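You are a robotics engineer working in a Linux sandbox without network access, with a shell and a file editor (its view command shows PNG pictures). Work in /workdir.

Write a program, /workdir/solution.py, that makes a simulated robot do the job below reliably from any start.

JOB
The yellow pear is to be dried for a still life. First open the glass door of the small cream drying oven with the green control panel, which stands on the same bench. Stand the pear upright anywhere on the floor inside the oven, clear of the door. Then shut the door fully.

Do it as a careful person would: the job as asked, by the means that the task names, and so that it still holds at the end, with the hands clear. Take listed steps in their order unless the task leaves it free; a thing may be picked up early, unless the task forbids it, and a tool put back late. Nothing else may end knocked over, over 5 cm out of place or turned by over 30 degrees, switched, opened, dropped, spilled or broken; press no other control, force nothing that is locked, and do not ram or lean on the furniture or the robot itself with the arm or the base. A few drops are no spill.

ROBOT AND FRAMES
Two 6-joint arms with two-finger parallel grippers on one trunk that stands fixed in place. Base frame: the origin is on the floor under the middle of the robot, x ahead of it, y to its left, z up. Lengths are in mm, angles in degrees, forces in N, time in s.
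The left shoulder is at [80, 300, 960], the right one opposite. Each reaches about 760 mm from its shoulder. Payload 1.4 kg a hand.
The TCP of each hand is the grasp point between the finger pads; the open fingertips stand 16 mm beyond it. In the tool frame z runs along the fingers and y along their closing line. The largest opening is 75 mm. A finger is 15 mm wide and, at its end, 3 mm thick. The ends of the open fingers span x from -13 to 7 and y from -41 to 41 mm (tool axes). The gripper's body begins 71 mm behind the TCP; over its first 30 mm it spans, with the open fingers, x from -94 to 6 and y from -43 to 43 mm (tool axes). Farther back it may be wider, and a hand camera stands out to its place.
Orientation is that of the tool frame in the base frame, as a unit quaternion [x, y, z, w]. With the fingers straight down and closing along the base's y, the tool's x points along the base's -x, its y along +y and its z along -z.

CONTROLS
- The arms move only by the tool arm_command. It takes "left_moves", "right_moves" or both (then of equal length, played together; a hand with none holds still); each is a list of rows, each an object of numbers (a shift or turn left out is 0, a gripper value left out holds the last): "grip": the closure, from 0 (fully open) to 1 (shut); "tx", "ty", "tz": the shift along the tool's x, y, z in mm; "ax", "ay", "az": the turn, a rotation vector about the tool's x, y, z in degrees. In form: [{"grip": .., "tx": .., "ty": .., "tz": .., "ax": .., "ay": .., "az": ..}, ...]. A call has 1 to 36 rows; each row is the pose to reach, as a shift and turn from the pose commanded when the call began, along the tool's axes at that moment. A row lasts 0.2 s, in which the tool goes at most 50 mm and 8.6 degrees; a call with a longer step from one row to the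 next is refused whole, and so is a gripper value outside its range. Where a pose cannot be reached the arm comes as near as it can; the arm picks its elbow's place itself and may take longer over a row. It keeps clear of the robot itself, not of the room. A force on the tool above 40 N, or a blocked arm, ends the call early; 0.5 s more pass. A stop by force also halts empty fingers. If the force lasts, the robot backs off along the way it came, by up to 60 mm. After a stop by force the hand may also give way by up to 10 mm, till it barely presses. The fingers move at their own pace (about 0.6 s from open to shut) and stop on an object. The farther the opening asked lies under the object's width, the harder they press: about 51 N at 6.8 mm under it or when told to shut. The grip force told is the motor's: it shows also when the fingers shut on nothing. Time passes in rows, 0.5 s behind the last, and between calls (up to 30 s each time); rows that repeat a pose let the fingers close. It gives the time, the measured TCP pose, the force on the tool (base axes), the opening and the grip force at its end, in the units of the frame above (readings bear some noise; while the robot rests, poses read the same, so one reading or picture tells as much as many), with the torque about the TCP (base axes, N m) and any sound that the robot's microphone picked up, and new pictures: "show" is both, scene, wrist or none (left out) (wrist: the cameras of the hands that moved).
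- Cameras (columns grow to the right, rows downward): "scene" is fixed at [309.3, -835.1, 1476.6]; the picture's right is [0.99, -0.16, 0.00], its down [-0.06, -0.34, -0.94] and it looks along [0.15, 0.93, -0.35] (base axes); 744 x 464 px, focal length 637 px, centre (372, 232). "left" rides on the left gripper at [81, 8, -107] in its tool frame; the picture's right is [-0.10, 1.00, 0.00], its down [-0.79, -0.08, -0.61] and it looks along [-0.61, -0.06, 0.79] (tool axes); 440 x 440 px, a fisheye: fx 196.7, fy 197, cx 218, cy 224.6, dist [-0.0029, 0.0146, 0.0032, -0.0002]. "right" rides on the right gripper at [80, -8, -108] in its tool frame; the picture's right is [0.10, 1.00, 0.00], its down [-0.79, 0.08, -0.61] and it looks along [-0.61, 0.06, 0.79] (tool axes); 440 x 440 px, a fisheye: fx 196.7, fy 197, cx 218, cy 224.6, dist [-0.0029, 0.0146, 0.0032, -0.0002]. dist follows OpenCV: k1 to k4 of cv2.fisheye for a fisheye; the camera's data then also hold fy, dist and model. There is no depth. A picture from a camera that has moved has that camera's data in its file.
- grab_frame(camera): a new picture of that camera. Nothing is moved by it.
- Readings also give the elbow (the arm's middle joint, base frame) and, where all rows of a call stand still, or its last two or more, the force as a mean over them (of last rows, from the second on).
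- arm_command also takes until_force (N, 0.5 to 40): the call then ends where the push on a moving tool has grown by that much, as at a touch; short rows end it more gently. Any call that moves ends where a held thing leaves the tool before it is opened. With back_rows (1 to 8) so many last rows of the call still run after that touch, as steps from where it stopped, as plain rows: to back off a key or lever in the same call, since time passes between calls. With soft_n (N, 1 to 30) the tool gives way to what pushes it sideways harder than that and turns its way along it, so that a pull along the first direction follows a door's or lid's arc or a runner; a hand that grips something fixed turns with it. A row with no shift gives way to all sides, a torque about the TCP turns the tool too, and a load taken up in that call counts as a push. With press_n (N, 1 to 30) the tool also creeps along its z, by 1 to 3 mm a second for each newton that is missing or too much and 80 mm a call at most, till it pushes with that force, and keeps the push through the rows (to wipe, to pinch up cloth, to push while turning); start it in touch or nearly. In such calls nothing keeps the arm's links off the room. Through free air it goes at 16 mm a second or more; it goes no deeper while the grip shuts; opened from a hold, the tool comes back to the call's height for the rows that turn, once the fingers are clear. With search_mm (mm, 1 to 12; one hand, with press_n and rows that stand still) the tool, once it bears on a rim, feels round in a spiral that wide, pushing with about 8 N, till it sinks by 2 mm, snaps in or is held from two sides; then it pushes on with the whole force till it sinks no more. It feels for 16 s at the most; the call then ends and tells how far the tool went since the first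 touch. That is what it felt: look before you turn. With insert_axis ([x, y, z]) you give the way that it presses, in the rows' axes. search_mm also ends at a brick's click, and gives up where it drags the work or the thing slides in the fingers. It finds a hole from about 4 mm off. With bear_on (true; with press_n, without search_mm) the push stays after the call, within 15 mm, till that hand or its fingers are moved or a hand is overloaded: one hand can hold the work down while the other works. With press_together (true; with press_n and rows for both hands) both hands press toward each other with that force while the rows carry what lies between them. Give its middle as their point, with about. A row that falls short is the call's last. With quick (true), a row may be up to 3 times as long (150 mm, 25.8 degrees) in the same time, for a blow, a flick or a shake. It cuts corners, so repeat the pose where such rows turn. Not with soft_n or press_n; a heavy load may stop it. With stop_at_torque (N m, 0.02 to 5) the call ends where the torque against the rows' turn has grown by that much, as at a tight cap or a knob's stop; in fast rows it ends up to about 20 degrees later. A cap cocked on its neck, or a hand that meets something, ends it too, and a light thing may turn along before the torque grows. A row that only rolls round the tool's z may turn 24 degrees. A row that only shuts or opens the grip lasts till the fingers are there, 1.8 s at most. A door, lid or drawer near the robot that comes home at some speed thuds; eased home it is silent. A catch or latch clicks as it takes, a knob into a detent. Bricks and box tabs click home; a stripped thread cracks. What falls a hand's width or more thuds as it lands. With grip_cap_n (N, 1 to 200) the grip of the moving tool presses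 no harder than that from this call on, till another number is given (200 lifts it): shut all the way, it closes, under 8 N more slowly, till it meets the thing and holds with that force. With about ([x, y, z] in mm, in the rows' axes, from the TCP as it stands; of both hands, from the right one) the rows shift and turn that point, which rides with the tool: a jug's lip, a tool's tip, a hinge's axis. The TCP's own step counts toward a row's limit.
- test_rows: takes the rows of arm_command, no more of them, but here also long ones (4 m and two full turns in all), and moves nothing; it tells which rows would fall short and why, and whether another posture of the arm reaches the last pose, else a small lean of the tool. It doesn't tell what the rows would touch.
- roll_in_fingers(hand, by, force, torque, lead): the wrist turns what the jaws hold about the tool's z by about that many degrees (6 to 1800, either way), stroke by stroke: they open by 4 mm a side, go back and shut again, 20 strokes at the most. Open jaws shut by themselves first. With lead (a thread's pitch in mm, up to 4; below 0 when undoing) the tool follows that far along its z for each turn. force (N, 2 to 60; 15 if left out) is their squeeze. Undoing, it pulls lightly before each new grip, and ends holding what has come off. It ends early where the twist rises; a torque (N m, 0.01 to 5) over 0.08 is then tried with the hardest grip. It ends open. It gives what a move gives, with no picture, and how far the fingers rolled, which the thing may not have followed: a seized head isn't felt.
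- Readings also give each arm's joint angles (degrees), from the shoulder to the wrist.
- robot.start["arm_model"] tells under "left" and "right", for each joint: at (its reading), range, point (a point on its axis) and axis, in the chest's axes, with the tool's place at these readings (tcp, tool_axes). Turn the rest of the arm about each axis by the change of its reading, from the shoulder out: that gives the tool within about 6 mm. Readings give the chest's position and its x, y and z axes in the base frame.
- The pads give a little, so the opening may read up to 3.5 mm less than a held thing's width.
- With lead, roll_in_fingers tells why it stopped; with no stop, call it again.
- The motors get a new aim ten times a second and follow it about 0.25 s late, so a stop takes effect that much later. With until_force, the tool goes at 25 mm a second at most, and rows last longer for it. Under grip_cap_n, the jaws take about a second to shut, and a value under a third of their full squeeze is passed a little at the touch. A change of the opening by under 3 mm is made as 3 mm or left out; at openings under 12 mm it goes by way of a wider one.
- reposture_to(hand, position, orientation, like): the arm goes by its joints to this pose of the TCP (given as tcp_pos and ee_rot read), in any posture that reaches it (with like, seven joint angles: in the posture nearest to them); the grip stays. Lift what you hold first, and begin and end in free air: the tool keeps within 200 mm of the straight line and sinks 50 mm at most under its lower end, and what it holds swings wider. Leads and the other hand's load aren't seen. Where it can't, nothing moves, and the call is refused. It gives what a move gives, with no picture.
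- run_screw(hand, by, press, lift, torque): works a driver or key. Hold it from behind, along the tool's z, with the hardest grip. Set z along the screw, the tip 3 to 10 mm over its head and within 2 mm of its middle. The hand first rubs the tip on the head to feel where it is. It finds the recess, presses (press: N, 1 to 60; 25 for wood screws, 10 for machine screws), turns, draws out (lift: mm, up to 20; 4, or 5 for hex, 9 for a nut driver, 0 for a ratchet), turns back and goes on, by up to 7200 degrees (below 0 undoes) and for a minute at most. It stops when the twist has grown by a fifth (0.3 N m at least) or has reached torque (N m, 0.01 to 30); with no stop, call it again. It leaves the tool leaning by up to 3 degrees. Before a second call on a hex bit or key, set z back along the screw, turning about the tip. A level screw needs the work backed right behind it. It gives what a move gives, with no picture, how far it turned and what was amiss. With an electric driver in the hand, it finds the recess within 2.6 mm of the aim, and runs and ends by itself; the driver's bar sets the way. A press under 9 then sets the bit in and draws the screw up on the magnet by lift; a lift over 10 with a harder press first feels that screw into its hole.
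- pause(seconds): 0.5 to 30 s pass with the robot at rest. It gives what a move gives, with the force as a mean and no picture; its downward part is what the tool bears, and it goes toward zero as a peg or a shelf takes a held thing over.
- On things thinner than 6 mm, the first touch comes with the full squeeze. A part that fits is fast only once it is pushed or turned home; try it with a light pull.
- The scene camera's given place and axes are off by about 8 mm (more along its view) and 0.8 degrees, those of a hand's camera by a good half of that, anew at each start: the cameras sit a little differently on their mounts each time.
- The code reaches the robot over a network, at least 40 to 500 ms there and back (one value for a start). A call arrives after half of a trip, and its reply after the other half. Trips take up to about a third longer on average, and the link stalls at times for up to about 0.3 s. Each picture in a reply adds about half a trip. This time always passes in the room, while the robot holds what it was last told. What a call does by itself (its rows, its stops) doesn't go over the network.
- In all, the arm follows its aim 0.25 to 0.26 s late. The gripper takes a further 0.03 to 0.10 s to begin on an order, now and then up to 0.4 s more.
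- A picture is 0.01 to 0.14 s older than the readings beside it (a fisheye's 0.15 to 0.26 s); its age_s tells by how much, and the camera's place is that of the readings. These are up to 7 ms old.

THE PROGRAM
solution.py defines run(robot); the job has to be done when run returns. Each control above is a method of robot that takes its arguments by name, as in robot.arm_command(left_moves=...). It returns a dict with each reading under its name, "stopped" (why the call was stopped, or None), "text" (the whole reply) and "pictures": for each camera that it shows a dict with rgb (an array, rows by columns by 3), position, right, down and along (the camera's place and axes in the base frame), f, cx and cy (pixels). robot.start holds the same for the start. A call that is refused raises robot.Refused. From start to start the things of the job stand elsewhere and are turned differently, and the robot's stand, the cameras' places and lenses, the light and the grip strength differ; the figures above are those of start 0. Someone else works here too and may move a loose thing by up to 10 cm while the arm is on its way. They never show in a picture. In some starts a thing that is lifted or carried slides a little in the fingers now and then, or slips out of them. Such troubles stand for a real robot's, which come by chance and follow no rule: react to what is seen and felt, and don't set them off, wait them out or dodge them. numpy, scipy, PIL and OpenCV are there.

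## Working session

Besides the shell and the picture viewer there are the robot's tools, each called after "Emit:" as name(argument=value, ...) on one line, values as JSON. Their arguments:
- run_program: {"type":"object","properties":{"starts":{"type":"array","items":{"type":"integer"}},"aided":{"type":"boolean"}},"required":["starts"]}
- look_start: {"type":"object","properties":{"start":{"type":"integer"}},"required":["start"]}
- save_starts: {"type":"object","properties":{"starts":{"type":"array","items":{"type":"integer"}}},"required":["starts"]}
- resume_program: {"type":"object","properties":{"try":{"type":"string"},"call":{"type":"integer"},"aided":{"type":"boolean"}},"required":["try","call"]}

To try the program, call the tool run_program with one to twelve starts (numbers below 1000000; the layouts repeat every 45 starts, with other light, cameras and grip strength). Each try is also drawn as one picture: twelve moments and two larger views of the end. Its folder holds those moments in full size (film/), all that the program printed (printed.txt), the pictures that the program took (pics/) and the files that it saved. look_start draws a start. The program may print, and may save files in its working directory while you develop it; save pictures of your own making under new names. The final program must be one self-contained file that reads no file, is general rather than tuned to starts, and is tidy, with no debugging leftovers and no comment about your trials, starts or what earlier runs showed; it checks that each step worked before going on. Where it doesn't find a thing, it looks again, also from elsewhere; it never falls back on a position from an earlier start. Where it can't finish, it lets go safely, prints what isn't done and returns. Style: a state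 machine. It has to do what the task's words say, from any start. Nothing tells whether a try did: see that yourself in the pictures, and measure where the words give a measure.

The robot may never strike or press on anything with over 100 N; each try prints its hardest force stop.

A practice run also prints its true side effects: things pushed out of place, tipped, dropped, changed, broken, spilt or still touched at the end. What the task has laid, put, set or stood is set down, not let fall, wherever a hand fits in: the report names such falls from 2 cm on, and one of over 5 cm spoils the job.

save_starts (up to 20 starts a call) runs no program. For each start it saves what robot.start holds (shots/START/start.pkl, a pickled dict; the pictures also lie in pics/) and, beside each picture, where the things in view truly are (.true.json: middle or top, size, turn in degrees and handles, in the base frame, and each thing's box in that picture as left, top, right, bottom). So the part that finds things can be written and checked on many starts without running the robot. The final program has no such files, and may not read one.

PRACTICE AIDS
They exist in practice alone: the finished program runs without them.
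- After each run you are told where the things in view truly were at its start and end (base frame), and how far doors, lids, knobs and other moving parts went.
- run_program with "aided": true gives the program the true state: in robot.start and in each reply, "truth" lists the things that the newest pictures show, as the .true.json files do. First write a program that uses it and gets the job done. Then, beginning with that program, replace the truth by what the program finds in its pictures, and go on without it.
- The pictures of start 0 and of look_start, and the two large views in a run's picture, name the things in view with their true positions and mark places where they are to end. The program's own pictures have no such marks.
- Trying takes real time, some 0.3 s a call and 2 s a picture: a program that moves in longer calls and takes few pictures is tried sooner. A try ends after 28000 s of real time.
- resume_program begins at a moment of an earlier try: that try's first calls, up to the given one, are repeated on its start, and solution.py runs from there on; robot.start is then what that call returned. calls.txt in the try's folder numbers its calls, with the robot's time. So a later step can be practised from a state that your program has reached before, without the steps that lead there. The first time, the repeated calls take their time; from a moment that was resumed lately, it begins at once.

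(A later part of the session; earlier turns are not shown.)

```bash
cd /workdir; wc -l src/*.py; cat src/10_geometry.py src/20_picture.py src/30_models.py
```

```text
  149 src/10_geometry.py
  146 src/20_picture.py
  119 src/30_models.py
  134 src/40_sight.py
   32 src/42_door.py
  117 src/45_pear.py
  150 src/50_room.py
  133 src/60_plans.py
  112 src/70_arm.py
  338 src/80_job.py
 1430 total
from typing import NamedTuple

import cv2
import numpy as np
from scipy.ndimage import map_coordinates
from scipy.optimize import least_squares
from scipy.sparse.csgraph import dijkstra
from scipy.spatial.transform import Rotation

X_AXIS, Y_AXIS, Z_AXIS = np.eye(3)


# ------------------------------------------------------------------ geometry

def turn(axis, degrees):
    """Rotation matrices about the axis "x", "y" or "z"."""
    angle = np.radians(degrees)
    k = "xyz".index(axis)
    i, j = (k + 1) % 3, (k + 2) % 3
    rotation = np.zeros(np.shape(angle) + (3, 3))
    rotation[..., k, k] = 1
    rotation[..., i, i] = rotation[..., j, j] = np.cos(angle)
    rotation[..., j, i], rotation[..., i, j] = np.sin(angle), -np.sin(angle)
    return rotation


def pose(rotation=np.eye(3), position=(0, 0, 0)):
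    shape = np.broadcast_shapes(np.shape(rotation)[:-2], np.shape(position)[:-1])
    result = np.zeros(shape + (4, 4))
    result[..., :3, :3], result[..., :3, 3], result[..., 3, 3] = rotation, position, 1
    return result


def inverse(frame):
    return np.linalg.inv(frame)


def carry(frame, points):
    """Points given in a frame, expressed in the frame's parent."""
    points = np.asarray(points, float)
    if points.ndim == 1:
        return frame[..., :3, :3] @ points + frame[..., :3, 3]
    return points @ np.swapaxes(frame[..., :3, :3], -1, -2) + frame[..., None, :3, 3]


def shifted(frame, shift):
    return pose(frame[..., :3, :3], frame[..., :3, 3] + shift)


def nudged(frame, step):
    """The frame shifted by step[:3] and turned by step[3:], along its parent's axes."""
    rotation = Rotation.from_rotvec(step[..., 3:], degrees=True).as_matrix()
    return pose(rotation @ frame[..., :3, :3], frame[..., :3, 3] + step[..., :3])


def difference(a, b):
    """The step that nudges frame b to frame a."""
    rotation = Rotation.from_matrix(a[..., :3, :3] @ np.swapaxes(b[..., :3, :3], -1, -2))
    return np.concatenate([a[..., :3, 3] - b[..., :3, 3], rotation.as_rotvec(degrees=True)], -1)


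def norm(vectors):
    return np.linalg.norm(vectors, axis=-1)


def extent(steps):
    """The size of a step in mm, with a degree counted as 5.5 mm."""
    return np.maximum(norm(steps[..., :3]), 5.5 * norm(steps[..., 3:]))


def unit(vectors):
    return vectors / (norm(vectors)[..., None] + 1e-9)


def bearing(vector):
    return np.degrees(np.arctan2(vector[..., 1], vector[..., 0]))


def pointing(yaw, pitch, roll=0.0):
    """Tool orientation: fingers toward yaw, sloping down by pitch, camera underneath."""
    return turn("z", yaw) @ turn("y", 90 + np.asarray(pitch)) @ turn("z", roll)


def backed(tool, distance):
    """The tool drawn back along its fingers."""
    return shifted(tool, -distance * tool[..., :3, 2])


def straight(*frames):
    """Closely spaced poses along straight lines through the frames."""
    poses = [frames[0][None]]
    for a, b in zip(frames, frames[1:]):
        step = difference(b, a)
        count = int(extent(step) / 12) + 1
        poses.append(nudged(a, step * np.arange(1, count + 1)[:, None] / count))
    return np.concatenate(poses)


def grid(*axes):
    """All combinations of the values, as one flat array for each axis."""
    return [values.ravel() for values in np.meshgrid(*axes, indexing="ij")]


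# ---------------------------------------------------------------- kinematics

MIRROR = {"left": -1, "right": 1}
ARM_FOOT = {"left": np.array([60.0, 300, 960]), "right": np.array([60.0, -300, 960])}
SHOULDER_OFFSET, UPPER_ARM, FOREARM, WRIST_LINK = 20.0, 264.0, (-60.0, 0, 245.0), 74.0
WRIST_TO_TCP = np.array([44.0, 0, 166.3])
JOINT_LOW = np.array([-140.0, -85, 18, -86, 5, -115])
JOINT_HIGH = np.array([140.0, 115, 172, 86, 175, 115])
STRETCHED_ELBOW = np.degrees(np.arctan2(-FOREARM[0], FOREARM[2]))
FULL_OPENING = 75.0


def link_frames(hand, joints):
    """Base-frame poses of upper arm, forearm, wrist link and tool."""
    side, q = MIRROR[hand], np.moveaxis(joints, -1, 0)
    foot = pose(turn("z", side * q[0]), ARM_FOOT[hand])
    upper = foot @ pose(turn("y", q[1]), SHOULDER_OFFSET * X_AXIS)
    fore = upper @ pose(turn("y", q[2]), UPPER_ARM * Z_AXIS)
    wrist = fore @ pose(turn("y", q[3]), FOREARM)
    flange = wrist @ pose(turn("x", side * (q[4] - 90)) @ turn("z", side * q[5]), WRIST_LINK * Z_AXIS)
    return upper, fore, wrist, flange @ pose(position=WRIST_TO_TCP)


def forward(hand, joints):
    return link_frames(hand, joints)[-1]


def solve_joints(hand, tool):
    """Elbow-up joint angles for base-frame tool poses; the arm is stretched where they are too far."""
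    side = MIRROR[hand]
    wrist = carry(tool, -WRIST_TO_TCP) - ARM_FOOT[hand]
    heading = bearing(wrist)
    local = turn("z", -heading) @ tool[..., :3, :3]
    slope = (np.degrees(np.arctan2(local[..., 0, 2], local[..., 2, 2])) + 60) % 360 - 60
    swivel = -np.degrees(np.arcsin(local[..., 1, 2].clip(-1, 1)))
    roll = bearing((turn("x", -swivel) @ turn("y", -slope) @ local)[..., 0])
    out = norm(wrist[..., :2]) - SHOULDER_OFFSET - WRIST_LINK * np.sin(np.radians(slope))
    up = wrist[..., 2] - WRIST_LINK * np.cos(np.radians(slope))
    fore = norm(FOREARM)
    cosine = (out ** 2 + up ** 2 - UPPER_ARM ** 2 - fore ** 2) / (2 * UPPER_ARM * fore)
    bend = np.arccos(cosine.clip(-1, 1))
    shoulder = np.degrees(np.arctan2(out, up)
                          - np.arctan2(fore * np.sin(bend), UPPER_ARM + fore * np.cos(bend)))
    elbow = np.degrees(bend) + STRETCHED_ELBOW
    return np.stack([side * heading, shoulder, elbow, slope - shoulder - elbow,
                     90 + side * swivel, side * roll], -1)


# ------------------------------------------------------------------ pictures

BRIGHT, WARM = range(2)


class Picture:
    """A camera's picture, its lens, and the colour measures in which edges are sought."""

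    def __init__(self, data):
        self.fisheye = data.get("model") == "fisheye"
        self.focal = np.array([data["f"], data.get("fy", data["f"])])
        self.centre = np.array([data["cx"], data["cy"]])
        self.distortion = np.r_[1, data["dist"]][::-1] if self.fisheye else None
        axes = np.array([data["right"], data["down"], data["along"]]).T
        self.given_pose = pose(Rotation.from_matrix(axes).as_matrix(), data["position"])
        self.rgb = cv2.GaussianBlur(data["rgb"].astype(np.float32), (0, 0), 0.7)
        red, green, blue = np.moveaxis(self.rgb, 2, 0)
        grey = self.rgb.mean(2)
        self.level = grey[grey > 20].mean()
        yellow = green - 0.5 * red - 0.65 * blue
        self.measures = np.array([grey / (0.3 * self.level), (red - blue) / (0.36 * grey + 4)])
        self.pear_coloured = (yellow > 0.17 * green + 3) & (blue < 0.45 * green) & (green < 1.15 * red)
        self.panel_coloured = (green > 1.15 * red + 2) & (blue > 0.98 * red) & (green > 0.95 * blue)
        self.outside = np.zeros(grey.shape, bool)
        if self.fisheye:
            count, regions = cv2.connectedComponents((self.rgb.max(2) < 12).astype(np.uint8))
            corners = regions[[0, 0, -1, -1], [0, -1, 0, -1]]
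            self.outside = grown(np.isin(regions, corners[corners > 0]), 3)

    def project(self, camera, points):
        local = (points - camera[:3, 3]) @ camera[:3, :3]
        if not self.fisheye:
            return local[..., :2] / np.maximum(local[..., 2:], 1) * self.focal + self.centre
        angle = np.arctan2(norm(local[..., :2]), local[..., 2])
        radius = angle * np.polyval(self.distortion, angle ** 2)
        return unit(local[..., :2]) * radius[..., None] * self.focal + self.centre

    def rays(self, camera, pixels):
        flat = (np.asarray(pixels, float) - self.centre) / self.focal
        radius = norm(flat)
        angle = radius if self.fisheye else np.arctan(radius)
        for _ in range(4 * self.fisheye):
            angle = radius / np.polyval(self.distortion, angle ** 2)
        local = np.concatenate([unit(flat) * np.sin(angle)[..., None], np.cos(angle)[..., None]], -1)
        return local @ camera[:3, :3].T

    def find_edges(self, pixels, normals, measures, reach, hidden):
        """Where each measure rises along the normal, near the pixel; and which were found."""
        steps = np.arange(-reach - 1, reach + 1.1, 0.5)
        across = pixels[:, None] + normals[:, None] * steps[:, None]
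        spots = across[:, :, None] + (normals[:, ::-1] * [1, -1])[:, None, None] * [[-1.5], [0], [1.5]]
        layer = np.broadcast_to(np.reshape(measures, (-1, 1, 1)), spots.shape[:3])
        values = map_coordinates(self.measures, [layer, spots[..., 1], spots[..., 0]],
                                 order=1, mode="nearest").mean(2)
        rise, steps = values[:, 4:] - values[:, :-4], steps[2:-2]
        rise[lookup(hidden, across[:, 2:-2], True)] = 0
        before, here, after = rise[:, :-2], rise[:, 1:-1], rise[:, 2:]
        peak = (here > before) & (here >= after) & (before > 0) & (after > 0)
        merit = peak * here / (1 + abs(here)) * np.exp(-0.5 * (steps[1:-1] / reach) ** 2)
        best = np.arange(len(pixels)), merit.argmax(1)
        curvature = np.minimum(before[best] - 2 * here[best] + after[best], -1e-6)
        found = merit[best] > 0.13
        offset = found * (steps[1:-1][best[1]] + 0.25 * (before[best] - after[best]) / curvature)
        return pixels + normals * offset[:, None], found

    def find_rim(self, pixels, inward, hidden):
        """Points near the pixels where the colour changes fastest from outside to inside."""
        steps = np.arange(-5, 4.1, 0.5)
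        across = pixels[:, None] + inward[:, None] * steps[:, None]
        colours = cv2.remap(self.rgb, across.astype(np.float32), None, cv2.INTER_LINEAR)
        contrast = colours[:, -4:].mean(1) - colours[:, :3].mean(1)
        rise = ((colours[:, 2:] - colours[:, :-2]) * unit(contrast)[:, None]).sum(-1)
        peak = rise.argmax(1)
        weights = (rise - 0.5 * rise.max(1, keepdims=True)).clip(0) * (abs(np.arange(17) - peak[:, None]) <= 3)
        offsets = (weights * steps[1:-1]).sum(1) / (weights.sum(1) + 1e-6)
        found = (rise.max(1) > 0.06 * self.level) & (peak > 0) & (peak < 16) & ~lookup(hidden, across[:, 6], True)
        return (pixels + inward * offsets[:, None])[found]

    def slopes(self, blur, hidden):
        """Blurred gradients of the measures, for matching from far off."""
        smooth = np.array([cv2.GaussianBlur(layer, (0, 0), blur) for layer in self.measures])
        gradient = np.stack(np.gradient(smooth, axis=(2, 1)), -1)
        return 2 * blur * gradient * ~hidden[..., None]


def grown(mask, pixels):
    disc = cv2.getStructuringElement(cv2.MORPH_ELLIPSE, (2 * pixels + 1,) * 2)
    return cv2.dilate(mask.astype(np.uint8), disc) > 0


def lookup(mask, pixels, beyond):
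    return map_coordinates(mask.view(np.uint8), [pixels[..., 1], pixels[..., 0]], order=0, cval=beyond) > 0


def blobs(mask, least):
    """The connected parts of a mask with at least so many pixels, largest first."""
    count, regions, stats, _ = cv2.connectedComponentsWithStats(mask.astype(np.uint8))
    areas = stats[:, cv2.CC_STAT_AREA]
    return [regions == k for k in sorted(range(1, count), key=lambda k: -areas[k]) if areas[k] >= least]


class Edges:
    """Points on a thing's edges, each with the edge's direction, the side toward
    which a colour measure rises, and that measure."""

    def __init__(self, lines):
        rows = [[*(np.multiply(a, 1 - t) + np.multiply(b, t)), *unit(np.subtract(b, a)), *rising, measure]
                for a, b, rising, measure, count in lines for t in (np.arange(count) + 1) / (count + 1)]
        self.points, self.along, self.rising, measures = np.split(np.array(rows, float), [3, 6, 9], 1)
        self.measures = measures[:, 0].astype(int)

    def seen(self, picture, camera):
        pixels = picture.project(camera, self.points)
        normals = unit(picture.project(camera, self.points + self.along) - pixels)[:, ::-1] * [1, -1]
        side = ((picture.project(camera, self.points + self.rising) - pixels) * normals).sum(1)
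        return pixels, normals * np.sign(side)[:, None]

    def agreement(self, picture, camera, slopes, shifts):
        """How well the edges lie on the picture's gradients, for each shift in pixels."""
        pixels, normals = self.seen(picture, camera)
        spots = (pixels + shifts[:, None]).round().astype(int).clip(0, np.array(slopes.shape[2:0:-1]) - 1)
        return np.tanh((slopes[self.measures, spots[..., 1], spots[..., 0]] * normals).sum(-1))

    def fit(self, picture, camera, spread, hidden, step):
        """Refines a step away from the expected camera pose, whose covariance is spread.
        Returns the step, the information that the picture gave on it, the number
        of edge points that agree and their share among those in sight."""
        prior = np.linalg.cholesky(np.linalg.inv(spread)).T
        for reach in (6, 4, 3, 2, 2):
            pixels, normals = self.seen(picture, nudged(camera, step))
            targets, found = picture.find_edges(pixels, normals, self.measures, reach, hidden)

            def misses(trial):
                return ((picture.project(nudged(camera, trial), self.points) - targets) * normals).sum(1)

            for _ in range(3):
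                miss = misses(step)
                slope = np.array([misses(step + 0.01 * e) - miss for e in np.eye(6)]).T / 0.01
                weight = found / (1 + (miss / (reach / 3)) ** 2)
                information = slope.T @ (slope * weight[:, None])
                step = step - np.linalg.solve(information + prior.T @ prior,
                                              slope.T @ (weight * miss) + prior.T @ prior @ step)
        agreeing = (found & (abs(misses(step)) < 1.2)).sum()
        return step, information, agreeing, agreeing / max((~lookup(hidden, pixels, True)).sum(), 1)


# -------------------------------------------------------- shapes of the things
# The oven's frame has its origin on the bench under the door's hinge; x points
# into the oven, y to the left and z up. All plans are made in this frame.

FRONT, OVEN_LEFT, PANEL_LEFT, OVEN_RIGHT, OVEN_HEIGHT = 16.0, 2.0, -318.0, -407.0, 289.0
CHAMBER_LEFT, CHAMBER_RIGHT, CHAMBER_BACK, FLOOR, CEILING = -13.0, -303.0, 270.0, 50.0, 275.0
DOOR_WIDTH, DOOR_THICKNESS, DOOR_BOTTOM, DOOR_TOP, DOOR_STOP = 316.0, 13.0, 52.0, 288.0, 115.0
WINDOW = (-26.0, -279.5, 78.0, 262.0)
HANDLE, HANDLE_RADIUS = np.array([-36.0, -296, 170]), 5.0
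PANEL_MIDDLE = np.array([FRONT, -363, 150])
BENCH_EDGE = -303.0

# The pear's frame has its origin in the belly and z toward the stem. The outline
# gives radius and height, from the middle of the foot to the top.
BELLY = 30.0
PEAR_OUTLINE = np.array([(0, -0.7), (15.5, -0.7), (27.5, 8), (33.5, 24), (33, 36), (26.7, 55.5),
                         (16.6, 75), (13.4, 87.5), (3.5, 98), (0, 98)]) - [0, BELLY]
PEAR_RADIUS = 33.0
PEAR_SIZE = 68.0  # the root of the area that it shows
PEAR_SPHERES = np.array([(0, 0, 1, 31), (0, 0, 28, 23), (0, 0, 52, 14), (0, 0, 73, 6)], float)
PEAR_RINGS = np.stack([np.insert(PEAR_OUTLINE, 1, 0, 1) @ turn("z", spin) for spin in range(0, 360, 20)], 1)
PEAR_SLICES = np.concatenate([PEAR_RINGS[:-1], PEAR_RINGS[1:]], 1)


def door_pose(angle):
    return pose(turn("z", -np.asarray(angle, float)))


def upright_lines(x, y, low, high, rising, measure, count):
    return [((x, y, low), (x, y, high), rising * Y_AXIS, measure, count)]


def level_lines(x, left, right, z, rising, measure, count):
    return [((x, left, z), (x, right, z), rising * Z_AXIS, measure, count)]


def patch_lines(left, right, low, high, brighter, count):
    return (upright_lines(FRONT, left, low, high, -brighter, BRIGHT, count)
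            + upright_lines(FRONT, right, low, high, brighter, BRIGHT, count)
            + level_lines(FRONT, left, right, low, brighter, BRIGHT, 7)
            + level_lines(FRONT, left, right, high, -brighter, BRIGHT, 7))


def oven_edges(eye, door_shut):
    """The edges of the oven's front that show from a place."""
    x, y, z = eye
    lines = (patch_lines(-333, -393, 209.5, 231, -1, 3)        # display
             + patch_lines(-330, -396, 65, 131.5, 1, 7)        # plate of the power knob
             + level_lines(FRONT, OVEN_LEFT, OVEN_RIGHT, 0.7, -1, WARM, 32)
             + upright_lines(FRONT, PANEL_LEFT, 0, FLOOR, 1, BRIGHT, 4))
    if z < OVEN_HEIGHT:
        lines += level_lines(FRONT, PANEL_LEFT, OVEN_RIGHT, OVEN_HEIGHT, 1, BRIGHT, 8)
    if y > OVEN_RIGHT:
        lines += upright_lines(FRONT, OVEN_RIGHT, 0, OVEN_HEIGHT, -1, BRIGHT, 20)
    else:
        lines += [((FRONT, OVEN_RIGHT, 0.7), (300, OVEN_RIGHT, 0.7), -Z_AXIS, WARM, 12)]
    if y < OVEN_LEFT:
        lines += upright_lines(FRONT, OVEN_LEFT, 0, FLOOR, 1, WARM, 4)
    if door_shut and y > -300:
        lines += upright_lines(0, -DOOR_WIDTH, DOOR_BOTTOM, DOOR_TOP, 1, BRIGHT, 16)
    else:
        lines += upright_lines(FRONT, PANEL_LEFT, FLOOR, OVEN_HEIGHT, 1, BRIGHT, 16)
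    if not door_shut:
        lines += (level_lines(FRONT, CHAMBER_LEFT, CHAMBER_RIGHT, CEILING, 1, BRIGHT, 12)
                  + upright_lines(FRONT, CHAMBER_RIGHT, FLOOR, CEILING, -1, BRIGHT, 10))
        if z < FLOOR:
            lines += level_lines(FRONT, CHAMBER_LEFT, CHAMBER_RIGHT, FLOOR, -1, BRIGHT, 20)
    else:
        left, right, low, high = WINDOW
        lines += (level_lines(0, 0, -DOOR_WIDTH, DOOR_BOTTOM, 1, BRIGHT, 20)
                  + level_lines(0, left, right, high, 1, BRIGHT, 16)
                  + level_lines(DOOR_THICKNESS * (z > low), left, right, low, -1, BRIGHT, 16)
                  + upright_lines(DOOR_THICKNESS * (y < left), left, low, high, 1, BRIGHT, 12)
                  + upright_lines(DOOR_THICKNESS * (y > right), right, low, high, -1, BRIGHT, 12))
    return Edges(lines)


def door_outline(eye):
    """Points on the door's and its handle's outline as seen from a place, and the
    directions of the edges there; all in the door's frame."""
    lines = []
    for (left, right, low, high), outward in (((0, -DOOR_WIDTH, DOOR_BOTTOM, DOOR_TOP), 1), (WINDOW, -1)):
        corners = np.array([(0, left, low), (0, right, low), (0, right, high), (0, left, high)], float)
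        for a, b, side in zip(corners, np.roll(corners, -1, 0), (-Z_AXIS, -Y_AXIS, Z_AXIS, Y_AXIS)):
            depth = DOOR_THICKNESS * ((eye[0] < 0) == (outward * side @ (eye - a) > 0)) * X_AXIS
            if outward == 1 or not 0 < eye[0] < DOOR_THICKNESS:
                lines.append((a + depth, b + depth, side, BRIGHT, 4 if a[1] == b[1] > -100 else 16))
    if eye[0] < 0:
        beside = unit(np.cross(eye - HANDLE, Z_AXIS))
        for middle in (HANDLE + HANDLE_RADIUS * beside, HANDLE - HANDLE_RADIUS * beside):
            lines.append((middle - 42 * Z_AXIS, middle + 42 * Z_AXIS, beside, BRIGHT, 10))
    return Edges(lines)


def finger_edges(hand):
    """The outline of the open fingers as their own camera sees it, in the tool frame."""
    outlines = [(-1, [(-3.2, 37.5, 15.8), (-20.1, 37.5, -1.5), (-35, 37.5, -25.2), (-48.7, 37.5, -45.7)]),
                (1, [(7, 40, 10.4), (7, 45.3, -18.7), (7, 52.8, -38), (7, 62.3, -53.9)]),
                (1, [(-0.5, -37.5, 14.7), (-17.6, -37.5, -1), (-29, -37.5, -19.8), (-38.3, -37.5, -35.6)]),
                (-1, [(7, -40.5, 10.3), (7, -45.3, -14.5), (7, -54.1, -35.4), (7, -60.2, -52), (7, -60.3, -65.6)])]
    flip = np.array([1, MIRROR[hand], 1])
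    return Edges([(a * flip, b * flip, rising * flip * Y_AXIS, BRIGHT, 5)
                  for rising, corners in outlines for a, b in zip(corners, corners[1:])])


def box_outline(low, high):
    """Points along the edges of a box."""
    shares = np.array(grid(*[np.linspace(0, 1, 9)] * 3)).T
    return low + shares[(shares % 1 == 0).sum(1) >= 2] * np.subtract(high, low)


def gripper_parts(opening):
    """Points whose hulls cover the fingers and the gripper's body, in the tool frame."""
    finger = np.array([(7, 0, 16), (7, 3.5, 16), (-6, 0, 16), (-20, 0, -2), (-55, 0, -55),
                       (7, 0, -60), (7, 25, -54), (7, 25, -68)]) + opening / 2 * Y_AXIS
    return [finger, finger * [1, -1, 1], box_outline((-94, -50, -101), (6, 50, -69)),
            box_outline((-74, -28, -230), (-14, 28, -100))]
```

```bash
cd /workdir; cat src/40_sight.py src/42_door.py src/45_pear.py
```

```text
# -------------------------------------------------- finding the oven and hands

def tool_reading(reply, hand):
    """The joint angles and the tool's base-frame pose, as the motors tell them."""
    rotation = Rotation.from_quat(reply[hand + "_ee_rot"]).as_matrix()
    return np.delete(reply[hand + "_joint angles"], 2), pose(rotation, reply[hand + "_tcp_pos"])


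class View(Picture):
    """A hand camera's picture with the readings that go with it."""

    def __init__(self, reply, hand):
        super().__init__(reply["pictures"][hand])
        self.hand, self.reading = hand, tool_reading(reply, hand)
        self.opening = reply[hand + "_gripper_width"]

    def covered(self, camera, parts):
        mask = np.zeros(self.outside.shape, np.uint8)
        for points in parts:
            cv2.fillConvexPoly(mask, cv2.convexHull(self.project(camera, points).round().astype(np.int32)), 1)
        return mask > 0


class Calibration:
    """A Kalman estimate of the oven's place and of each arm's joint offsets and
    camera mount, corrected by the edges of the oven and of the fingers."""

    OVEN = slice(0, 4)
    JOINTS = {"left": slice(4, 10), "right": slice(16, 22)}
    MOUNT = {"left": slice(10, 16), "right": slice(22, 28)}
    SLACK = np.diag([0.7, 0.7, 0.7, 0.15, 0.15, 0.15]) ** 2

    def __init__(self, start):
        arm = [0.5, 0.7, 0.7, 2.5, 2.0, 2.5] + [4.5, 3.0, 5.0, 0.5, 0.5, 0.5]
        self.state, self.covariance = np.zeros(28), np.diag([80, 80, 80, 10] + 2 * arm) ** 2
        views = [View(start, hand) for hand in MIRROR]
        self.given_mount = {view.hand: inverse(view.reading[1]) @ view.given_pose for view in views}
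        self.last_joints = {view.hand: view.reading[0] for view in views}

    def oven(self, state=None):
        *position, yaw = (self.state if state is None else state)[self.OVEN]
        return pose(turn("z", yaw), position)

    def offsets(self, hand):
        return self.state[self.JOINTS[hand]]

    def mount(self, hand, state=None):
        return nudged(self.given_mount[hand], (self.state if state is None else state)[self.MOUNT[hand]])

    def tool(self, hand, reading, state=None):
        """The tool's true pose in the oven's frame."""
        joints, as_read = reading
        offsets = (self.state if state is None else state)[self.JOINTS[hand]]
        return (inverse(self.oven(state)) @ forward(hand, joints + offsets)
                @ inverse(forward(hand, joints)) @ as_read)

    def camera(self, view, state=None):
        return self.tool(view.hand, view.reading, state) @ self.mount(view.hand, state)

    def own_hand(self, view):
        return grown(view.covered(self.mount(view.hand), gripper_parts(view.opening)), 3)

    def correct(self, predict, picture, edges, hidden, guesses, least):
        """Fits the edges from each guess and takes the best fit into the estimate, if it is sound."""
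        camera = predict(self.state)
        slope = np.array([difference(predict(self.state + 0.01 * e), camera) for e in np.eye(28)]).T / 0.01
        spread = slope @ self.covariance @ slope.T + self.SLACK
        step, information, agreeing, share = max(
            (edges.fit(picture, camera, spread, hidden, guess) for guess in guesses), key=lambda fit: fit[2])
        gain = self.covariance @ slope.T @ np.linalg.inv(spread)
        if agreeing < least or share < 0.55 or step @ np.linalg.solve(spread, step) > 60:
            return False
        remaining = np.linalg.inv(np.linalg.inv(spread) + information)
        self.state = self.state + gain @ step
        self.covariance = self.covariance - gain @ (spread - remaining) @ gain.T
        return True

    def see_fingers(self, view):
        edges, mount = finger_edges(view.hand), self.mount(view.hand)
        slopes = view.slopes(2, view.outside)
        shifts = np.array(grid(*[np.arange(-16, 17, 2)] * 2)).T
        guesses = []
        for depth in (-12, -4, 4, 12):
            step = np.r_[mount[:3, 2] * depth, 0, 0, 0]
            shift = shifts[edges.agreement(view, nudged(mount, step), slopes, shifts).mean(1).argmax()]
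            guesses.append(step - np.r_[mount[:3, :2] @ shift * 0.6, 0, 0, 0])
        return self.correct(lambda state: self.mount(view.hand, state), view, edges, view.outside, guesses, 40)

    def see_oven(self, view, door):
        """Corrects the estimate by a view of the oven with its door at about this angle."""
        travel = abs(view.reading[0] - self.last_joints[view.hand])
        self.last_joints[view.hand] = view.reading[0]
        index = np.arange(28)[self.JOINTS[view.hand]]
        self.covariance[index, index] += (0.05 + 0.004 * travel) ** 2
        camera = self.camera(view)
        hidden = view.outside | self.own_hand(view) | grown(view.pear_coloured, 3)
        if door > 0:
            leaf = box_outline((HANDLE[0], -DOOR_WIDTH, DOOR_BOTTOM), (DOOR_THICKNESS, 0, DOOR_TOP))
            hidden |= view.covered(camera, [carry(door_pose(door), leaf)])
        edges, slopes = oven_edges(camera[:3, 3], door == 0), view.slopes(2, hidden)
        unsure = np.sqrt(self.covariance[index, index].max()) > 1.2
        guesses = [np.zeros(6)]
        if unsure:
            steps = np.c_[np.zeros((1183, 3)), np.array(grid(np.arange(-6, 7, 2), *[np.linspace(-9, 9, 13)] * 2)).T]
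            merits = [edges.agreement(view, nudged(camera, step), slopes, np.zeros((1, 2))).mean() for step in steps]
            guesses += list(steps[np.argsort(merits)[-3:]])
        return self.correct(lambda state: self.camera(view, state), view, edges, hidden, guesses, 40)

    def find_oven(self, views):
        """Tries the oven's outline at every green patch, distance and turn; True if one fits."""
        shifts, trials = np.array(grid(*[np.arange(-12, 13, 2)] * 2)).T, []
        for view in views:
            camera = self.oven() @ self.camera(view)
            hidden = view.outside | self.own_hand(view)
            slopes = view.slopes(2, hidden)
            for blob in blobs(cv2.morphologyEx((view.panel_coloured & ~hidden).view(np.uint8),
                                               cv2.MORPH_CLOSE, np.ones((7, 7))), 150)[:3]:
                middle = np.argwhere(blob).mean(0)[::-1]
                for distance, slant in zip(*grid(np.geomspace(300, 1100, 16), np.arange(-60, 61, 10))):
                    def place(pixel):
                        ray = view.rays(camera, pixel)
                        yaw = bearing(ray) + slant
                        return np.r_[camera[:3, 3] + distance * ray - turn("z", yaw) @ PANEL_MIDDLE, yaw]

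                    eye = inverse(self.oven(place(middle))) @ camera
                    merit = oven_edges(eye[:3, 3], True).agreement(view, eye, slopes, shifts).mean(1)
                    trials.append((merit.max(), place(middle + shifts[merit.argmax()]), view))
        for merit, place, view in sorted(trials, key=lambda trial: -trial[0])[:6]:
            self.state[self.OVEN] = place
            if merit > 0.25 and self.see_oven(view, 0):
                return True
        return False


# ---------------------------------------------------------- finding the door

DOOR_ANGLES = np.arange(0, DOOR_STOP + 1, 0.5)


def door_evidence(calibration, view):
    """For each door angle, how much of the door's outline lies on edges in the view,
    and how many points of that outline are in sight."""
    camera, hidden = calibration.camera(view), view.outside | calibration.own_hand(view)
    smooth = cv2.GaussianBlur(view.rgb, (0, 0), 0.8) / view.level
    gradient = np.stack(np.gradient(smooth, axis=(1, 0)), -1).reshape(*hidden.shape, 6)
    evidence = []
    for angle in DOOR_ANGLES:
        eye = inverse(door_pose(angle)) @ camera
        pixels, normals = door_outline(eye[:3, 3]).seen(view, eye)
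        shown = ~lookup(hidden, pixels, True)
        slopes = np.array([map_coordinates(layer, pixels[shown].T[::-1], order=1)
                           for layer in np.moveaxis(gradient, 2, 0)]).T.reshape(-1, 3, 2)
        across = norm((slopes * normals[shown, None]).sum(-1))
        along = norm((slopes * normals[shown, None, ::-1] * [1, -1]).sum(-1))
        evidence.append((np.tanh((across - 2 * along).clip(0) / 0.06).sum(), shown.sum()))
    return np.array(evidence).T


def see_door(calibration, views, expected, within):
    """The door's angle, sought so many degrees round the expected one; None if it doesn't show."""
    on_edges, in_sight = sum(door_evidence(calibration, view) for view in views)
    off = abs(DOOR_ANGLES - expected)
    merits = (on_edges / (in_sight + 15) + 0.08 * np.exp(-(off / 4) ** 2)) * (off <= within)
    return DOOR_ANGLES[merits.argmax()] if merits.max() > 0.5 else None


# ---------------------------------------------------------- finding the pear

def lean(pear):
    return np.degrees(np.arccos(pear[2, 2].clip(-1, 1)))


def in_oven(point):
    return FRONT < point[0] < CHAMBER_BACK and CHAMBER_RIGHT < point[1] < CHAMBER_LEFT


def pear_gaps(eye, rays):
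    """By how much each ray passes the pear, all in the pear's frame; negative where it cuts it."""
    lengths = ((15 * Z_AXIS - eye) * rays).sum(1)[:, None] + np.arange(-48, 49, 4.0)
    points = eye + rays[:, None] * lengths[..., None]
    flat = np.stack([norm(points[..., :2]), points[..., 2]], -1)
    offsets, sides = flat[..., None, :] - PEAR_OUTLINE[:-1], np.diff(PEAR_OUTLINE, axis=0)
    shares = ((offsets * sides).sum(-1) / (sides ** 2).sum(-1)).clip(0, 1)
    distances = norm(offsets - sides * shares[..., None]).min(-1)
    inside = flat[..., 0] < np.interp(flat[..., 1], *PEAR_OUTLINE[1:-1, ::-1].T, left=-1, right=-1)
    return np.where(inside, -distances, distances).min(1)


def below_ledges(eye, rays):
    """Which rays pass under the front edge of the bench or of the oven's floor."""
    blocked = np.zeros(rays.shape[:-1], bool)
    for x, z in ((BENCH_EDGE, 0), (FRONT, FLOOR)):
        if eye[0] < x and eye[2] < z + 3 and (z == 0 or eye[0] > -220):
            blocked |= (z + 3 - eye[2]) * rays[..., 0] > (x - eye[0]) * rays[..., 2]
    return blocked


class YellowPatch:
    """A pear-coloured part of a view, to which poses of the pear are fitted."""

    def __init__(self, view, camera, blob, hidden):
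        self.view, self.camera, self.hidden = view, camera, hidden
        self.blob, self.eye = ~grown(~grown(blob, 6), 6), camera[:3, 3]
        self.middle = view.rays(camera, np.argwhere(blob).mean(0)[::-1])

    def rim(self, mask):
        """Rays through the colour edges along a mask's outline, and their share of it."""
        contours = cv2.findContours(mask.view(np.uint8), cv2.RETR_EXTERNAL, cv2.CHAIN_APPROX_NONE)[0]
        contour = max(contours, key=len)[:, 0].astype(float)
        inward = unit(np.roll(contour, -3, 0) - np.roll(contour, 3, 0))[:, ::-1] * [1, -1]
        some = slice(None, None, 1 + len(contour) // 70)
        return self.view.rays(self.camera, self.view.find_rim(contour[some], inward[some], self.hidden))

    def fit(self, guess, slack):
        """The pose near the guess that fits best, and its merit from 0 to 1."""
        noise = 0.5 + 0.4 * norm(guess[:3, 3] - self.eye) / self.view.focal[0]
        step, shape = np.zeros(6), self.blob
        for _ in range(3):
            rays = self.rim(shape)
            if in_oven(guess[:3, 3]) or guess[0, 3] > BENCH_EDGE and self.eye[2] < 3:
                rays = rays[~below_ledges(self.eye, rays)]

            def misses(trial):
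                pear = nudged(guess, trial)
                gaps = pear_gaps(carry(inverse(pear), self.eye), rays @ pear[:3, :3]) / noise
                return np.r_[np.sign(gaps) * np.sqrt(np.log1p(gaps ** 2)), trial / slack]

            result = least_squares(misses, step, method="lm", x_scale=np.minimum(slack, 5), ftol=0.01, max_nfev=60)
            step, pear = result.x, nudged(guess, result.x)
            shape = self.view.covered(self.camera, carry(pear, PEAR_SLICES))
            if len(rays) < 12 or shape.sum() < 50:
                return pear, 0
        shown = shape & ~self.hidden
        filled = min((shown & self.blob).sum() / (0.8 * shown.sum() + 1), 1)
        contained = (shape & self.blob).sum() / self.blob.sum()
        return pear, filled * contained * np.exp(-0.5 * result.cost / len(rays))

    def resting_fit(self):
        """The best fit of a pear that stands or lies on the bench or on the oven's floor."""
        best = None, 0
        distance = PEAR_SIZE * self.view.focal[0] / np.sqrt(self.blob.sum())
        for level in (0, FLOOR):
            steep = self.middle[2] < -0.2
            reach = (level + BELLY + 8 - self.eye[2]) / self.middle[2] if steep else distance
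            spot = self.eye + reach * self.middle
            on_level = in_oven(spot + 40 * X_AXIS) if level else BENCH_EDGE - 40 < spot[0] < FRONT + 40
            if not (on_level and 0.55 < reach / distance < 1.5 and abs(spot[2] - level - BELLY) < 45):
                continue
            guesses = [(pose(position=[*spot[:2], level + BELLY]), [60, 60, 3, 1.5, 1.5, 1.5])]
            for heading in range(0, 360, 45):
                lying = turn("z", heading) @ turn("y", 90)
                guesses.append((pose(lying, [*(spot - 10 * lying[:, 2])[:2], level + PEAR_RADIUS]),
                                [60, 60, 3, 12, 12, 40]))
            for guess, slack in guesses:
                pear, merit = self.fit(guess, np.array(slack))
                if merit > best[1] and in_oven(pear[:3, 3]) == (level > 0):
                    best = pear, merit
                if best[1] > 0.5 and lean(best[0]) < 10:
                    return best
        return best


def yellow_patches(calibration, view):
    camera, hidden = calibration.camera(view), view.outside | calibration.own_hand(view)
    mask = cv2.morphologyEx(view.pear_coloured.view(np.uint8), cv2.MORPH_OPEN, np.ones((3, 3)))
    hidden &= ~grown(mask, 5)
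    return [YellowPatch(view, camera, blob, hidden) for blob in blobs(mask, 100)[:4]]


def see_resting_pear(calibration, view):
    """The pose of the pear where it rests, or None if the view doesn't show it."""
    fits = [patch.resting_fit() for patch in yellow_patches(calibration, view)]
    pear, merit = max(fits, key=lambda fit: fit[1], default=(None, 0))
    return pear if merit > 0.4 else None


def see_held_pear(calibration, view, expected):
    """The pose of the pear between the fingers, or None if it isn't there."""
    fits = [patch.fit(expected, np.array([6, 6, 6, 4, 4, 4])) for patch in yellow_patches(calibration, view)[:2]]
    pear, merit = max(fits, key=lambda fit: fit[1], default=(None, 0))
    return pear if merit > 0.3 else None
```

```bash
cd /workdir; cat src/50_room.py src/60_plans.py
```

```text
# ------------------------------------------------------------- keeping clear

# Spheres (x, y, z, radius) that cover the robot's parts, each in its link's frame.
FINGER_SPHERES = np.array([(0.5, 1, 11, 5), (0, 3, -3, 6), (-13, 3, -3, 6), (-2, 5, -20, 8), (-24, 5, -20, 8),
                           (-4, 9, -40, 11), (-35, 8, -40, 11), (-6, 12, -58, 13), (-45, 10, -56, 13),
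                           (-80, 8, -58, 13)], float)
HAND_SPHERES = np.array([(x, y, -89, 21) for x in (-75, -44, -13) for y in (-32, 0, 32)]
                        + [(-44, 0, z, 35) for z in (-125, -160, -195)]
                        + [(x, 0, -117, 10) for x in (5, 25, 45, 65)], float)
CAMERA_SPHERE = np.array([88.0, -8, -116, 18])
WRIST_SPHERES = np.array([(0, 0, 0, 38), (-62, 0, 70, 42), (-30, 0, 35, 35)], float)
FOREARM_SPHERES = np.array([(0, 0, 0, 48), (-60, 0, 0, 88)] + [(-60, 0, z, 41) for z in range(80, 245, 40)], float)
UPPER_SPHERES = np.array([(0, 0, z, 42) for z in range(20, 264, 50)], float)

# Boxes (low corner, high corner): in the oven's frame, the door's and the base frame.
BENCH_BOXES = np.array([
    [(BENCH_EDGE, -2000, -70), (600, 2000, 0)],
    [(BENCH_EDGE - 25, -2000, -900), (600, 2000, -70)],                          # drawers
    [(FRONT, OVEN_RIGHT, 0), (316, OVEN_LEFT, FLOOR)],
    [(FRONT, OVEN_RIGHT, CEILING), (316, OVEN_LEFT, OVEN_HEIGHT)],
    [(FRONT, CHAMBER_LEFT, 0), (316, OVEN_LEFT, OVEN_HEIGHT)],
    [(FRONT, OVEN_RIGHT, 0), (316, CHAMBER_RIGHT, OVEN_HEIGHT)],
    [(CHAMBER_BACK, OVEN_RIGHT, 0), (316, OVEN_LEFT, OVEN_HEIGHT)],
    [(-10, -395, 65), (FRONT, -335, 200)],                                       # controls
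    [(-150, 230, 0), (400, 700, 150)],                                           # neighbours on the bench
    [(-200, -1000, 0), (400, -630, 450)]])
DOOR_BOXES = np.array([[(0, -DOOR_WIDTH, DOOR_BOTTOM), (DOOR_THICKNESS, 0, DOOR_TOP)],
                       [(-41, -301, 118), (-31, -291, 222)],                     # the handle and its posts
                       [(-41, -301, 118), (0, -291, 132)], [(-41, -301, 208), (0, -291, 222)]])
TRUNK_BOXES = np.array([[(-70, -480, 0), (180, 480, 900)], [(-65, -40, 0), (15, 40, 1900)]], float)


def placed(frame, spheres):
    points = carry(frame, spheres[:, :3])
    return np.concatenate([points, np.broadcast_to(spheres[:, 3:], points.shape[:-1] + (1,))], -1)


def box_gaps(spheres, frame, boxes):
    """The distance of each sphere from the nearest box."""
    points = carry(inverse(frame), spheres[..., :3]).astype(np.float32)
    gaps = []
    for low, high in boxes.astype(np.float32):
        x, y, z = (np.maximum(low[k] - points[..., k], points[..., k] - high[k]) for k in range(3))
        outside = np.sqrt(np.maximum(x, 0) ** 2 + np.maximum(y, 0) ** 2 + np.maximum(z, 0) ** 2)
        gaps.append(outside + np.minimum(np.maximum(np.maximum(x, y), z), 0))
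    return np.min(gaps, 0) - spheres[..., 3]


def sphere_gaps(spheres, others):
    """The distance of each sphere from the nearest of the others."""
    return np.min([norm(spheres[..., :3] - other[..., None, :3]) - other[..., None, 3]
                   for other in np.moveaxis(others, -2, 0)], 0) - spheres[..., 3]


def arm_spheres(hand, joints, opening):
    """The spheres of the fingers, the hand, the forearm and the upper arm, in the base frame."""
    upper, fore, wrist, tool = link_frames(hand, joints)
    finger = FINGER_SPHERES + [0, opening / 2, 0, 0]
    body = np.vstack([HAND_SPHERES, CAMERA_SPHERE * [1, MIRROR[hand], 1, 1]])
    return (placed(tool, np.vstack([finger, finger * [1, -1, 1, 1]])),
            np.concatenate([placed(tool, body), placed(wrist, WRIST_SPHERES)], -2),
            placed(fore, FOREARM_SPHERES), placed(upper, UPPER_SPHERES))


class Space(NamedTuple):
    """What one arm has to keep clear of. Its fingers may be meant to touch the
    "door" or the "pear"; held is the pear's pose in the tool frame."""

    hand: str
    oven: np.ndarray
    other_arm: np.ndarray
    opening: float
    door: float
    pear: np.ndarray = None
    held: np.ndarray = None
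    touching: str = ""

    def joints(self, tools):
        return solve_joints(self.hand, self.oven @ tools)

    def leeway(self, tools):
        """For each tool pose, the least gap in mm, with the room left in the joints counted as a gap."""
        joints = self.joints(tools)
        spare_reach = 516 * (1 - np.cos(np.radians(joints[:, 2] - STRETCHED_ELBOW) / 2))
        leeway = np.minimum(10 + 5 * np.minimum(joints - JOINT_LOW, JOINT_HIGH - joints).min(-1), 2 * spare_reach)
        valid = leeway > 0
        if valid.any():
            door = np.broadcast_to(self.door, valid.shape)[valid]
            leeway[valid] = np.minimum(leeway[valid], self.gaps(joints[valid], door))
        return leeway

    def gaps(self, joints, door):
        fingers, hand, forearm, upper_arm = arm_spheres(self.hand, joints, self.opening)
        parts = [fingers, hand, forearm]
        if self.held is not None:
            parts.append(placed(forward(self.hand, joints) @ self.held, PEAR_SPHERES))
        moving, count = np.concatenate(parts, -2), fingers.shape[-2]
        everything = np.concatenate([moving, upper_arm], -2)
        from_door = box_gaps(everything, self.oven @ door_pose(door), DOOR_BOXES)
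        if self.touching == "door":
            from_door[:, :count] += np.tile((FINGER_SPHERES[:, 2] + 20).clip(0, 25), 2)
        gaps = [from_door, box_gaps(everything, self.oven, BENCH_BOXES),
                box_gaps(moving, np.eye(4), TRUNK_BOXES) - 10,
                sphere_gaps(moving, self.other_arm) - 20, sphere_gaps(hand, upper_arm) - 10]
        if self.pear is not None:
            near = moving[:, count:] if self.touching == "pear" else moving
            gaps.append(sphere_gaps(near, placed(self.oven @ self.pear, PEAR_SPHERES)))
        return np.concatenate(gaps, -1).min(-1)

    def route(self, start, goal, headroom=200, margin=22):
        """Tool poses from start to goal through free air, or None. The way keeps the
        margin where the ends allow it, and rises over them by the headroom at most."""
        direct = straight(start, goal)
        ends = direct[[0, -1]]
        at_ends = self.leeway(ends) - 1.5

        def free(tools):
            away = norm(tools[:, None, :3, 3] - ends[:, :3, 3])
            return self.leeway(tools) >= np.minimum(margin, (at_ends + 0.1 * away).min(1))

        def passable(tools):
            return (abs(np.diff(self.joints(tools), axis=0)) < 12).all() and free(tools).all()

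        if passable(direct):
            return direct
        random = np.random.default_rng(0)
        shares = random.uniform(-0.3, 1.3, 1500).clip(0, 1)
        steps = random.normal(0, [150, 150, 130, 0, 0, 35], (1500, 6)) * random.uniform(0.2, 1, (1500, 1))
        vias = nudged(direct[(shares * (len(direct) - 1)).astype(int)], steps)
        vias[:, 2, 3] = vias[:, 2, 3].clip(ends[:, 2, 3].min(), ends[:, 2, 3].max() + headroom)
        nodes = np.concatenate([ends, vias[free(vias)][:160]])
        costs = np.array([extent(difference(nodes, node)) + 50 for node in nodes])
        checked = set()
        for _ in range(900):
            distances, previous = dijkstra(costs, indices=1, return_predecessors=True)
            if np.isinf(distances[0]):
                break
            chain = [0]
            while chain[-1] != 1:
                chain.append(previous[chain[-1]])
            for a, b in set(zip(chain, chain[1:])) - checked:
                if not passable(straight(nodes[a], nodes[b])):
                    costs[a, b] = costs[b, a] = 0
                    break
                checked.add((a, b))
            else:
                return straight(*nodes[chain])
        return None


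# --------------------------------------------------------------------- plans

LEAST_LEEWAY = 8.0
WIDE_OPEN = 108.0
HANDLE_OPENING, HANDLE_DEPTH, HANDLE_STAND_OFF = 36.0, 3.0, 55.0


class Stroke(NamedTuple):
    """One hand's move with the door: the tool's poses for a row of door angles."""

    hand: str
    angles: np.ndarray
    tools: np.ndarray
    cost: float


def plan_stroke(space, start, goal):
    """The stroke that takes the door by its handle farthest from start toward goal, or None.
    The hand keeps its slope and swivels about the handle's bar where the arm needs it."""
    angles = np.linspace(start, goal, int(abs(goal - start) / 3) + 2)
    swivels, slopes, heights = np.arange(-48, 101, 4.0), (5, 15, 25, 35), (160, 175)
    shape = len(angles), len(slopes) * len(heights), len(swivels)
    angle, slope, height, swivel = grid(angles, slopes, heights, swivels)
    spots = np.c_[np.tile(HANDLE[:2], (len(angle), 1)), height]
    tools = backed(door_pose(angle) @ pose(pointing(swivel, slope), spots), -HANDLE_DEPTH)
    space = space._replace(door=angle, opening=HANDLE_OPENING, touching="door")
    holding, apart = (np.where(leeway >= LEAST_LEEWAY, np.exp(-leeway.clip(0) / 8), np.inf).reshape(shape)
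                      for leeway in (space.leeway(tools), space.leeway(backed(tools, HANDLE_STAND_OFF))))
    holding += 0.05 * (swivel.reshape(shape) / 90) ** 2
    change = np.subtract.outer(swivels, swivels) / 4
    change = np.where(abs(change) <= 1, 0.02 * abs(change), np.inf)
    totals = [3 * apart[0] + holding[0]]
    for costs in holding[1:]:
        totals.append((totals[-1][:, None] + change).min(-1) + costs)
    ends = np.array(totals) + 3 * apart
    reached = np.flatnonzero(np.isfinite(ends).any((1, 2)))
    if len(angles) - 1 not in reached:
        reached = reached[:-2]  # short of the arm's limits, so that a hand can take over there
    last = max(reached, default=0)
    if last == 0:
        return None
    style, index = np.unravel_index(ends[last].argmin(), shape[1:])
    chain = [index]
    for total in totals[last - 1::-1]:
        chain.insert(0, (total[style] + change[chain[0]]).argmin())
    tools = tools.reshape(shape + (4, 4))[np.arange(last + 1), style, chain]
    return Stroke(space.hand, angles[:last + 1], tools, ends[last].min() / (last + 6))


def best_stroke(spaces, start, goal):
    """Of the two hands' strokes, the one that gets nearest to the goal most easily."""
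    strokes = filter(None, [plan_stroke(space, start, goal) for space in spaces])
    return min(strokes, key=lambda stroke: abs(goal - stroke.angles[-1]) + 40 * stroke.cost, default=None)


def widest_opening(spaces, door):
    """How far the hands can open the door between them."""
    while door < WIDE_OPEN - 3 and (stroke := best_stroke(spaces, door, WIDE_OPEN)):
        door = stroke.angles[-1]
    return door


# A grasp is the tool's pose in the pear's frame. The hand takes the pear by its belly.
GRASPS = backed(pose(pointing(0, np.arange(15, 46, 2.5)), -2 * Z_AXIS), 3)
STAND_OFF = 60.0
SWING_RADIUS = 368.0


def ease(space, tools):
    """How well the open hand fits at these poses round the pear's belly; under 0 if it doesn't."""
    space = space._replace(opening=FULL_OPENING, touching="pear")
    leeway = np.minimum(space.leeway(tools), space.leeway(backed(tools, STAND_OFF)))
    swivel = space.joints(tools)[:, 4] - 90
    return np.where(leeway >= LEAST_LEEWAY, 10 + np.minimum(leeway, 22) - (swivel / 25) ** 2, -1)


def best_for_each(grasps, tools, merits):
    """For each grasp, the best of its tool poses and that pose's merit."""
    merits = merits.reshape(len(grasps), -1)
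    return tools.reshape(len(grasps), -1, 4, 4)[np.arange(len(grasps)), merits.argmax(1)], merits.max(1)


def picks(space, pear):
    grasp, spin = grid(np.arange(len(GRASPS)), np.arange(0, 360, 7.5))
    tools = pear @ pose(turn("z", spin)) @ GRASPS[grasp]
    return best_for_each(GRASPS, tools, ease(space._replace(pear=pear), tools))


class Site(NamedTuple):
    """Spots for the standing pear's belly, each with a penalty."""

    spots: np.ndarray
    penalties: np.ndarray

    def placings(self, space, grasps=GRASPS):
        grasp, spot, swivel = grid(np.arange(len(grasps)), np.arange(len(self.spots)), np.arange(-45, 46, 15))
        ahead = bearing(self.spots - carry(inverse(space.oven), ARM_FOOT[space.hand]))
        tools = pose(turn("z", ahead[spot] + swivel), self.spots[spot]) @ grasps[grasp]
        merits = ease(space._replace(pear=None), tools)
        return best_for_each(grasps, tools, np.where(merits < 0, -1, (merits - self.penalties[spot]).clip(0)))


def oven_site():
    x, y = grid([58, 65, 72, 80, 90], np.arange(-225, -104, 20))
    return Site(np.c_[x, y, np.full(len(x), FLOOR + BELLY)], 0.006 * (95 - x) ** 2 + 0.03 * abs(y + 158))


def bench_spots():
    """Spots on the bare bench before the oven that the door doesn't sweep."""
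    x, y = grid(BENCH_EDGE + np.array([58, 72, 86, 105, 130]), np.arange(-385, -294, 30))
    spots = np.c_[x, y, np.full(len(x), BELLY)]
    return spots[norm(spots[:, :2]) > SWING_RADIUS + 20]


class Transfer(NamedTuple):
    merit: float
    hand: str
    pick: np.ndarray
    place: np.ndarray


def best_transfer(spaces, pear, placings):
    """The best pick that goes with one of each hand's placings, or None."""
    transfers = []
    for space, (places, place_merits) in zip(spaces, placings):
        if place_merits.max() >= 0:
            tools, merits = picks(space, pear)
            merits = np.where(np.minimum(merits, place_merits) < 0, -1, merits + place_merits)
            best = merits.argmax()
            transfers.append(Transfer(merits[best], space.hand, tools[best], places[best]))
    return max((each for each in transfers if each.merit >= 0), key=lambda each: each.merit, default=None)
```

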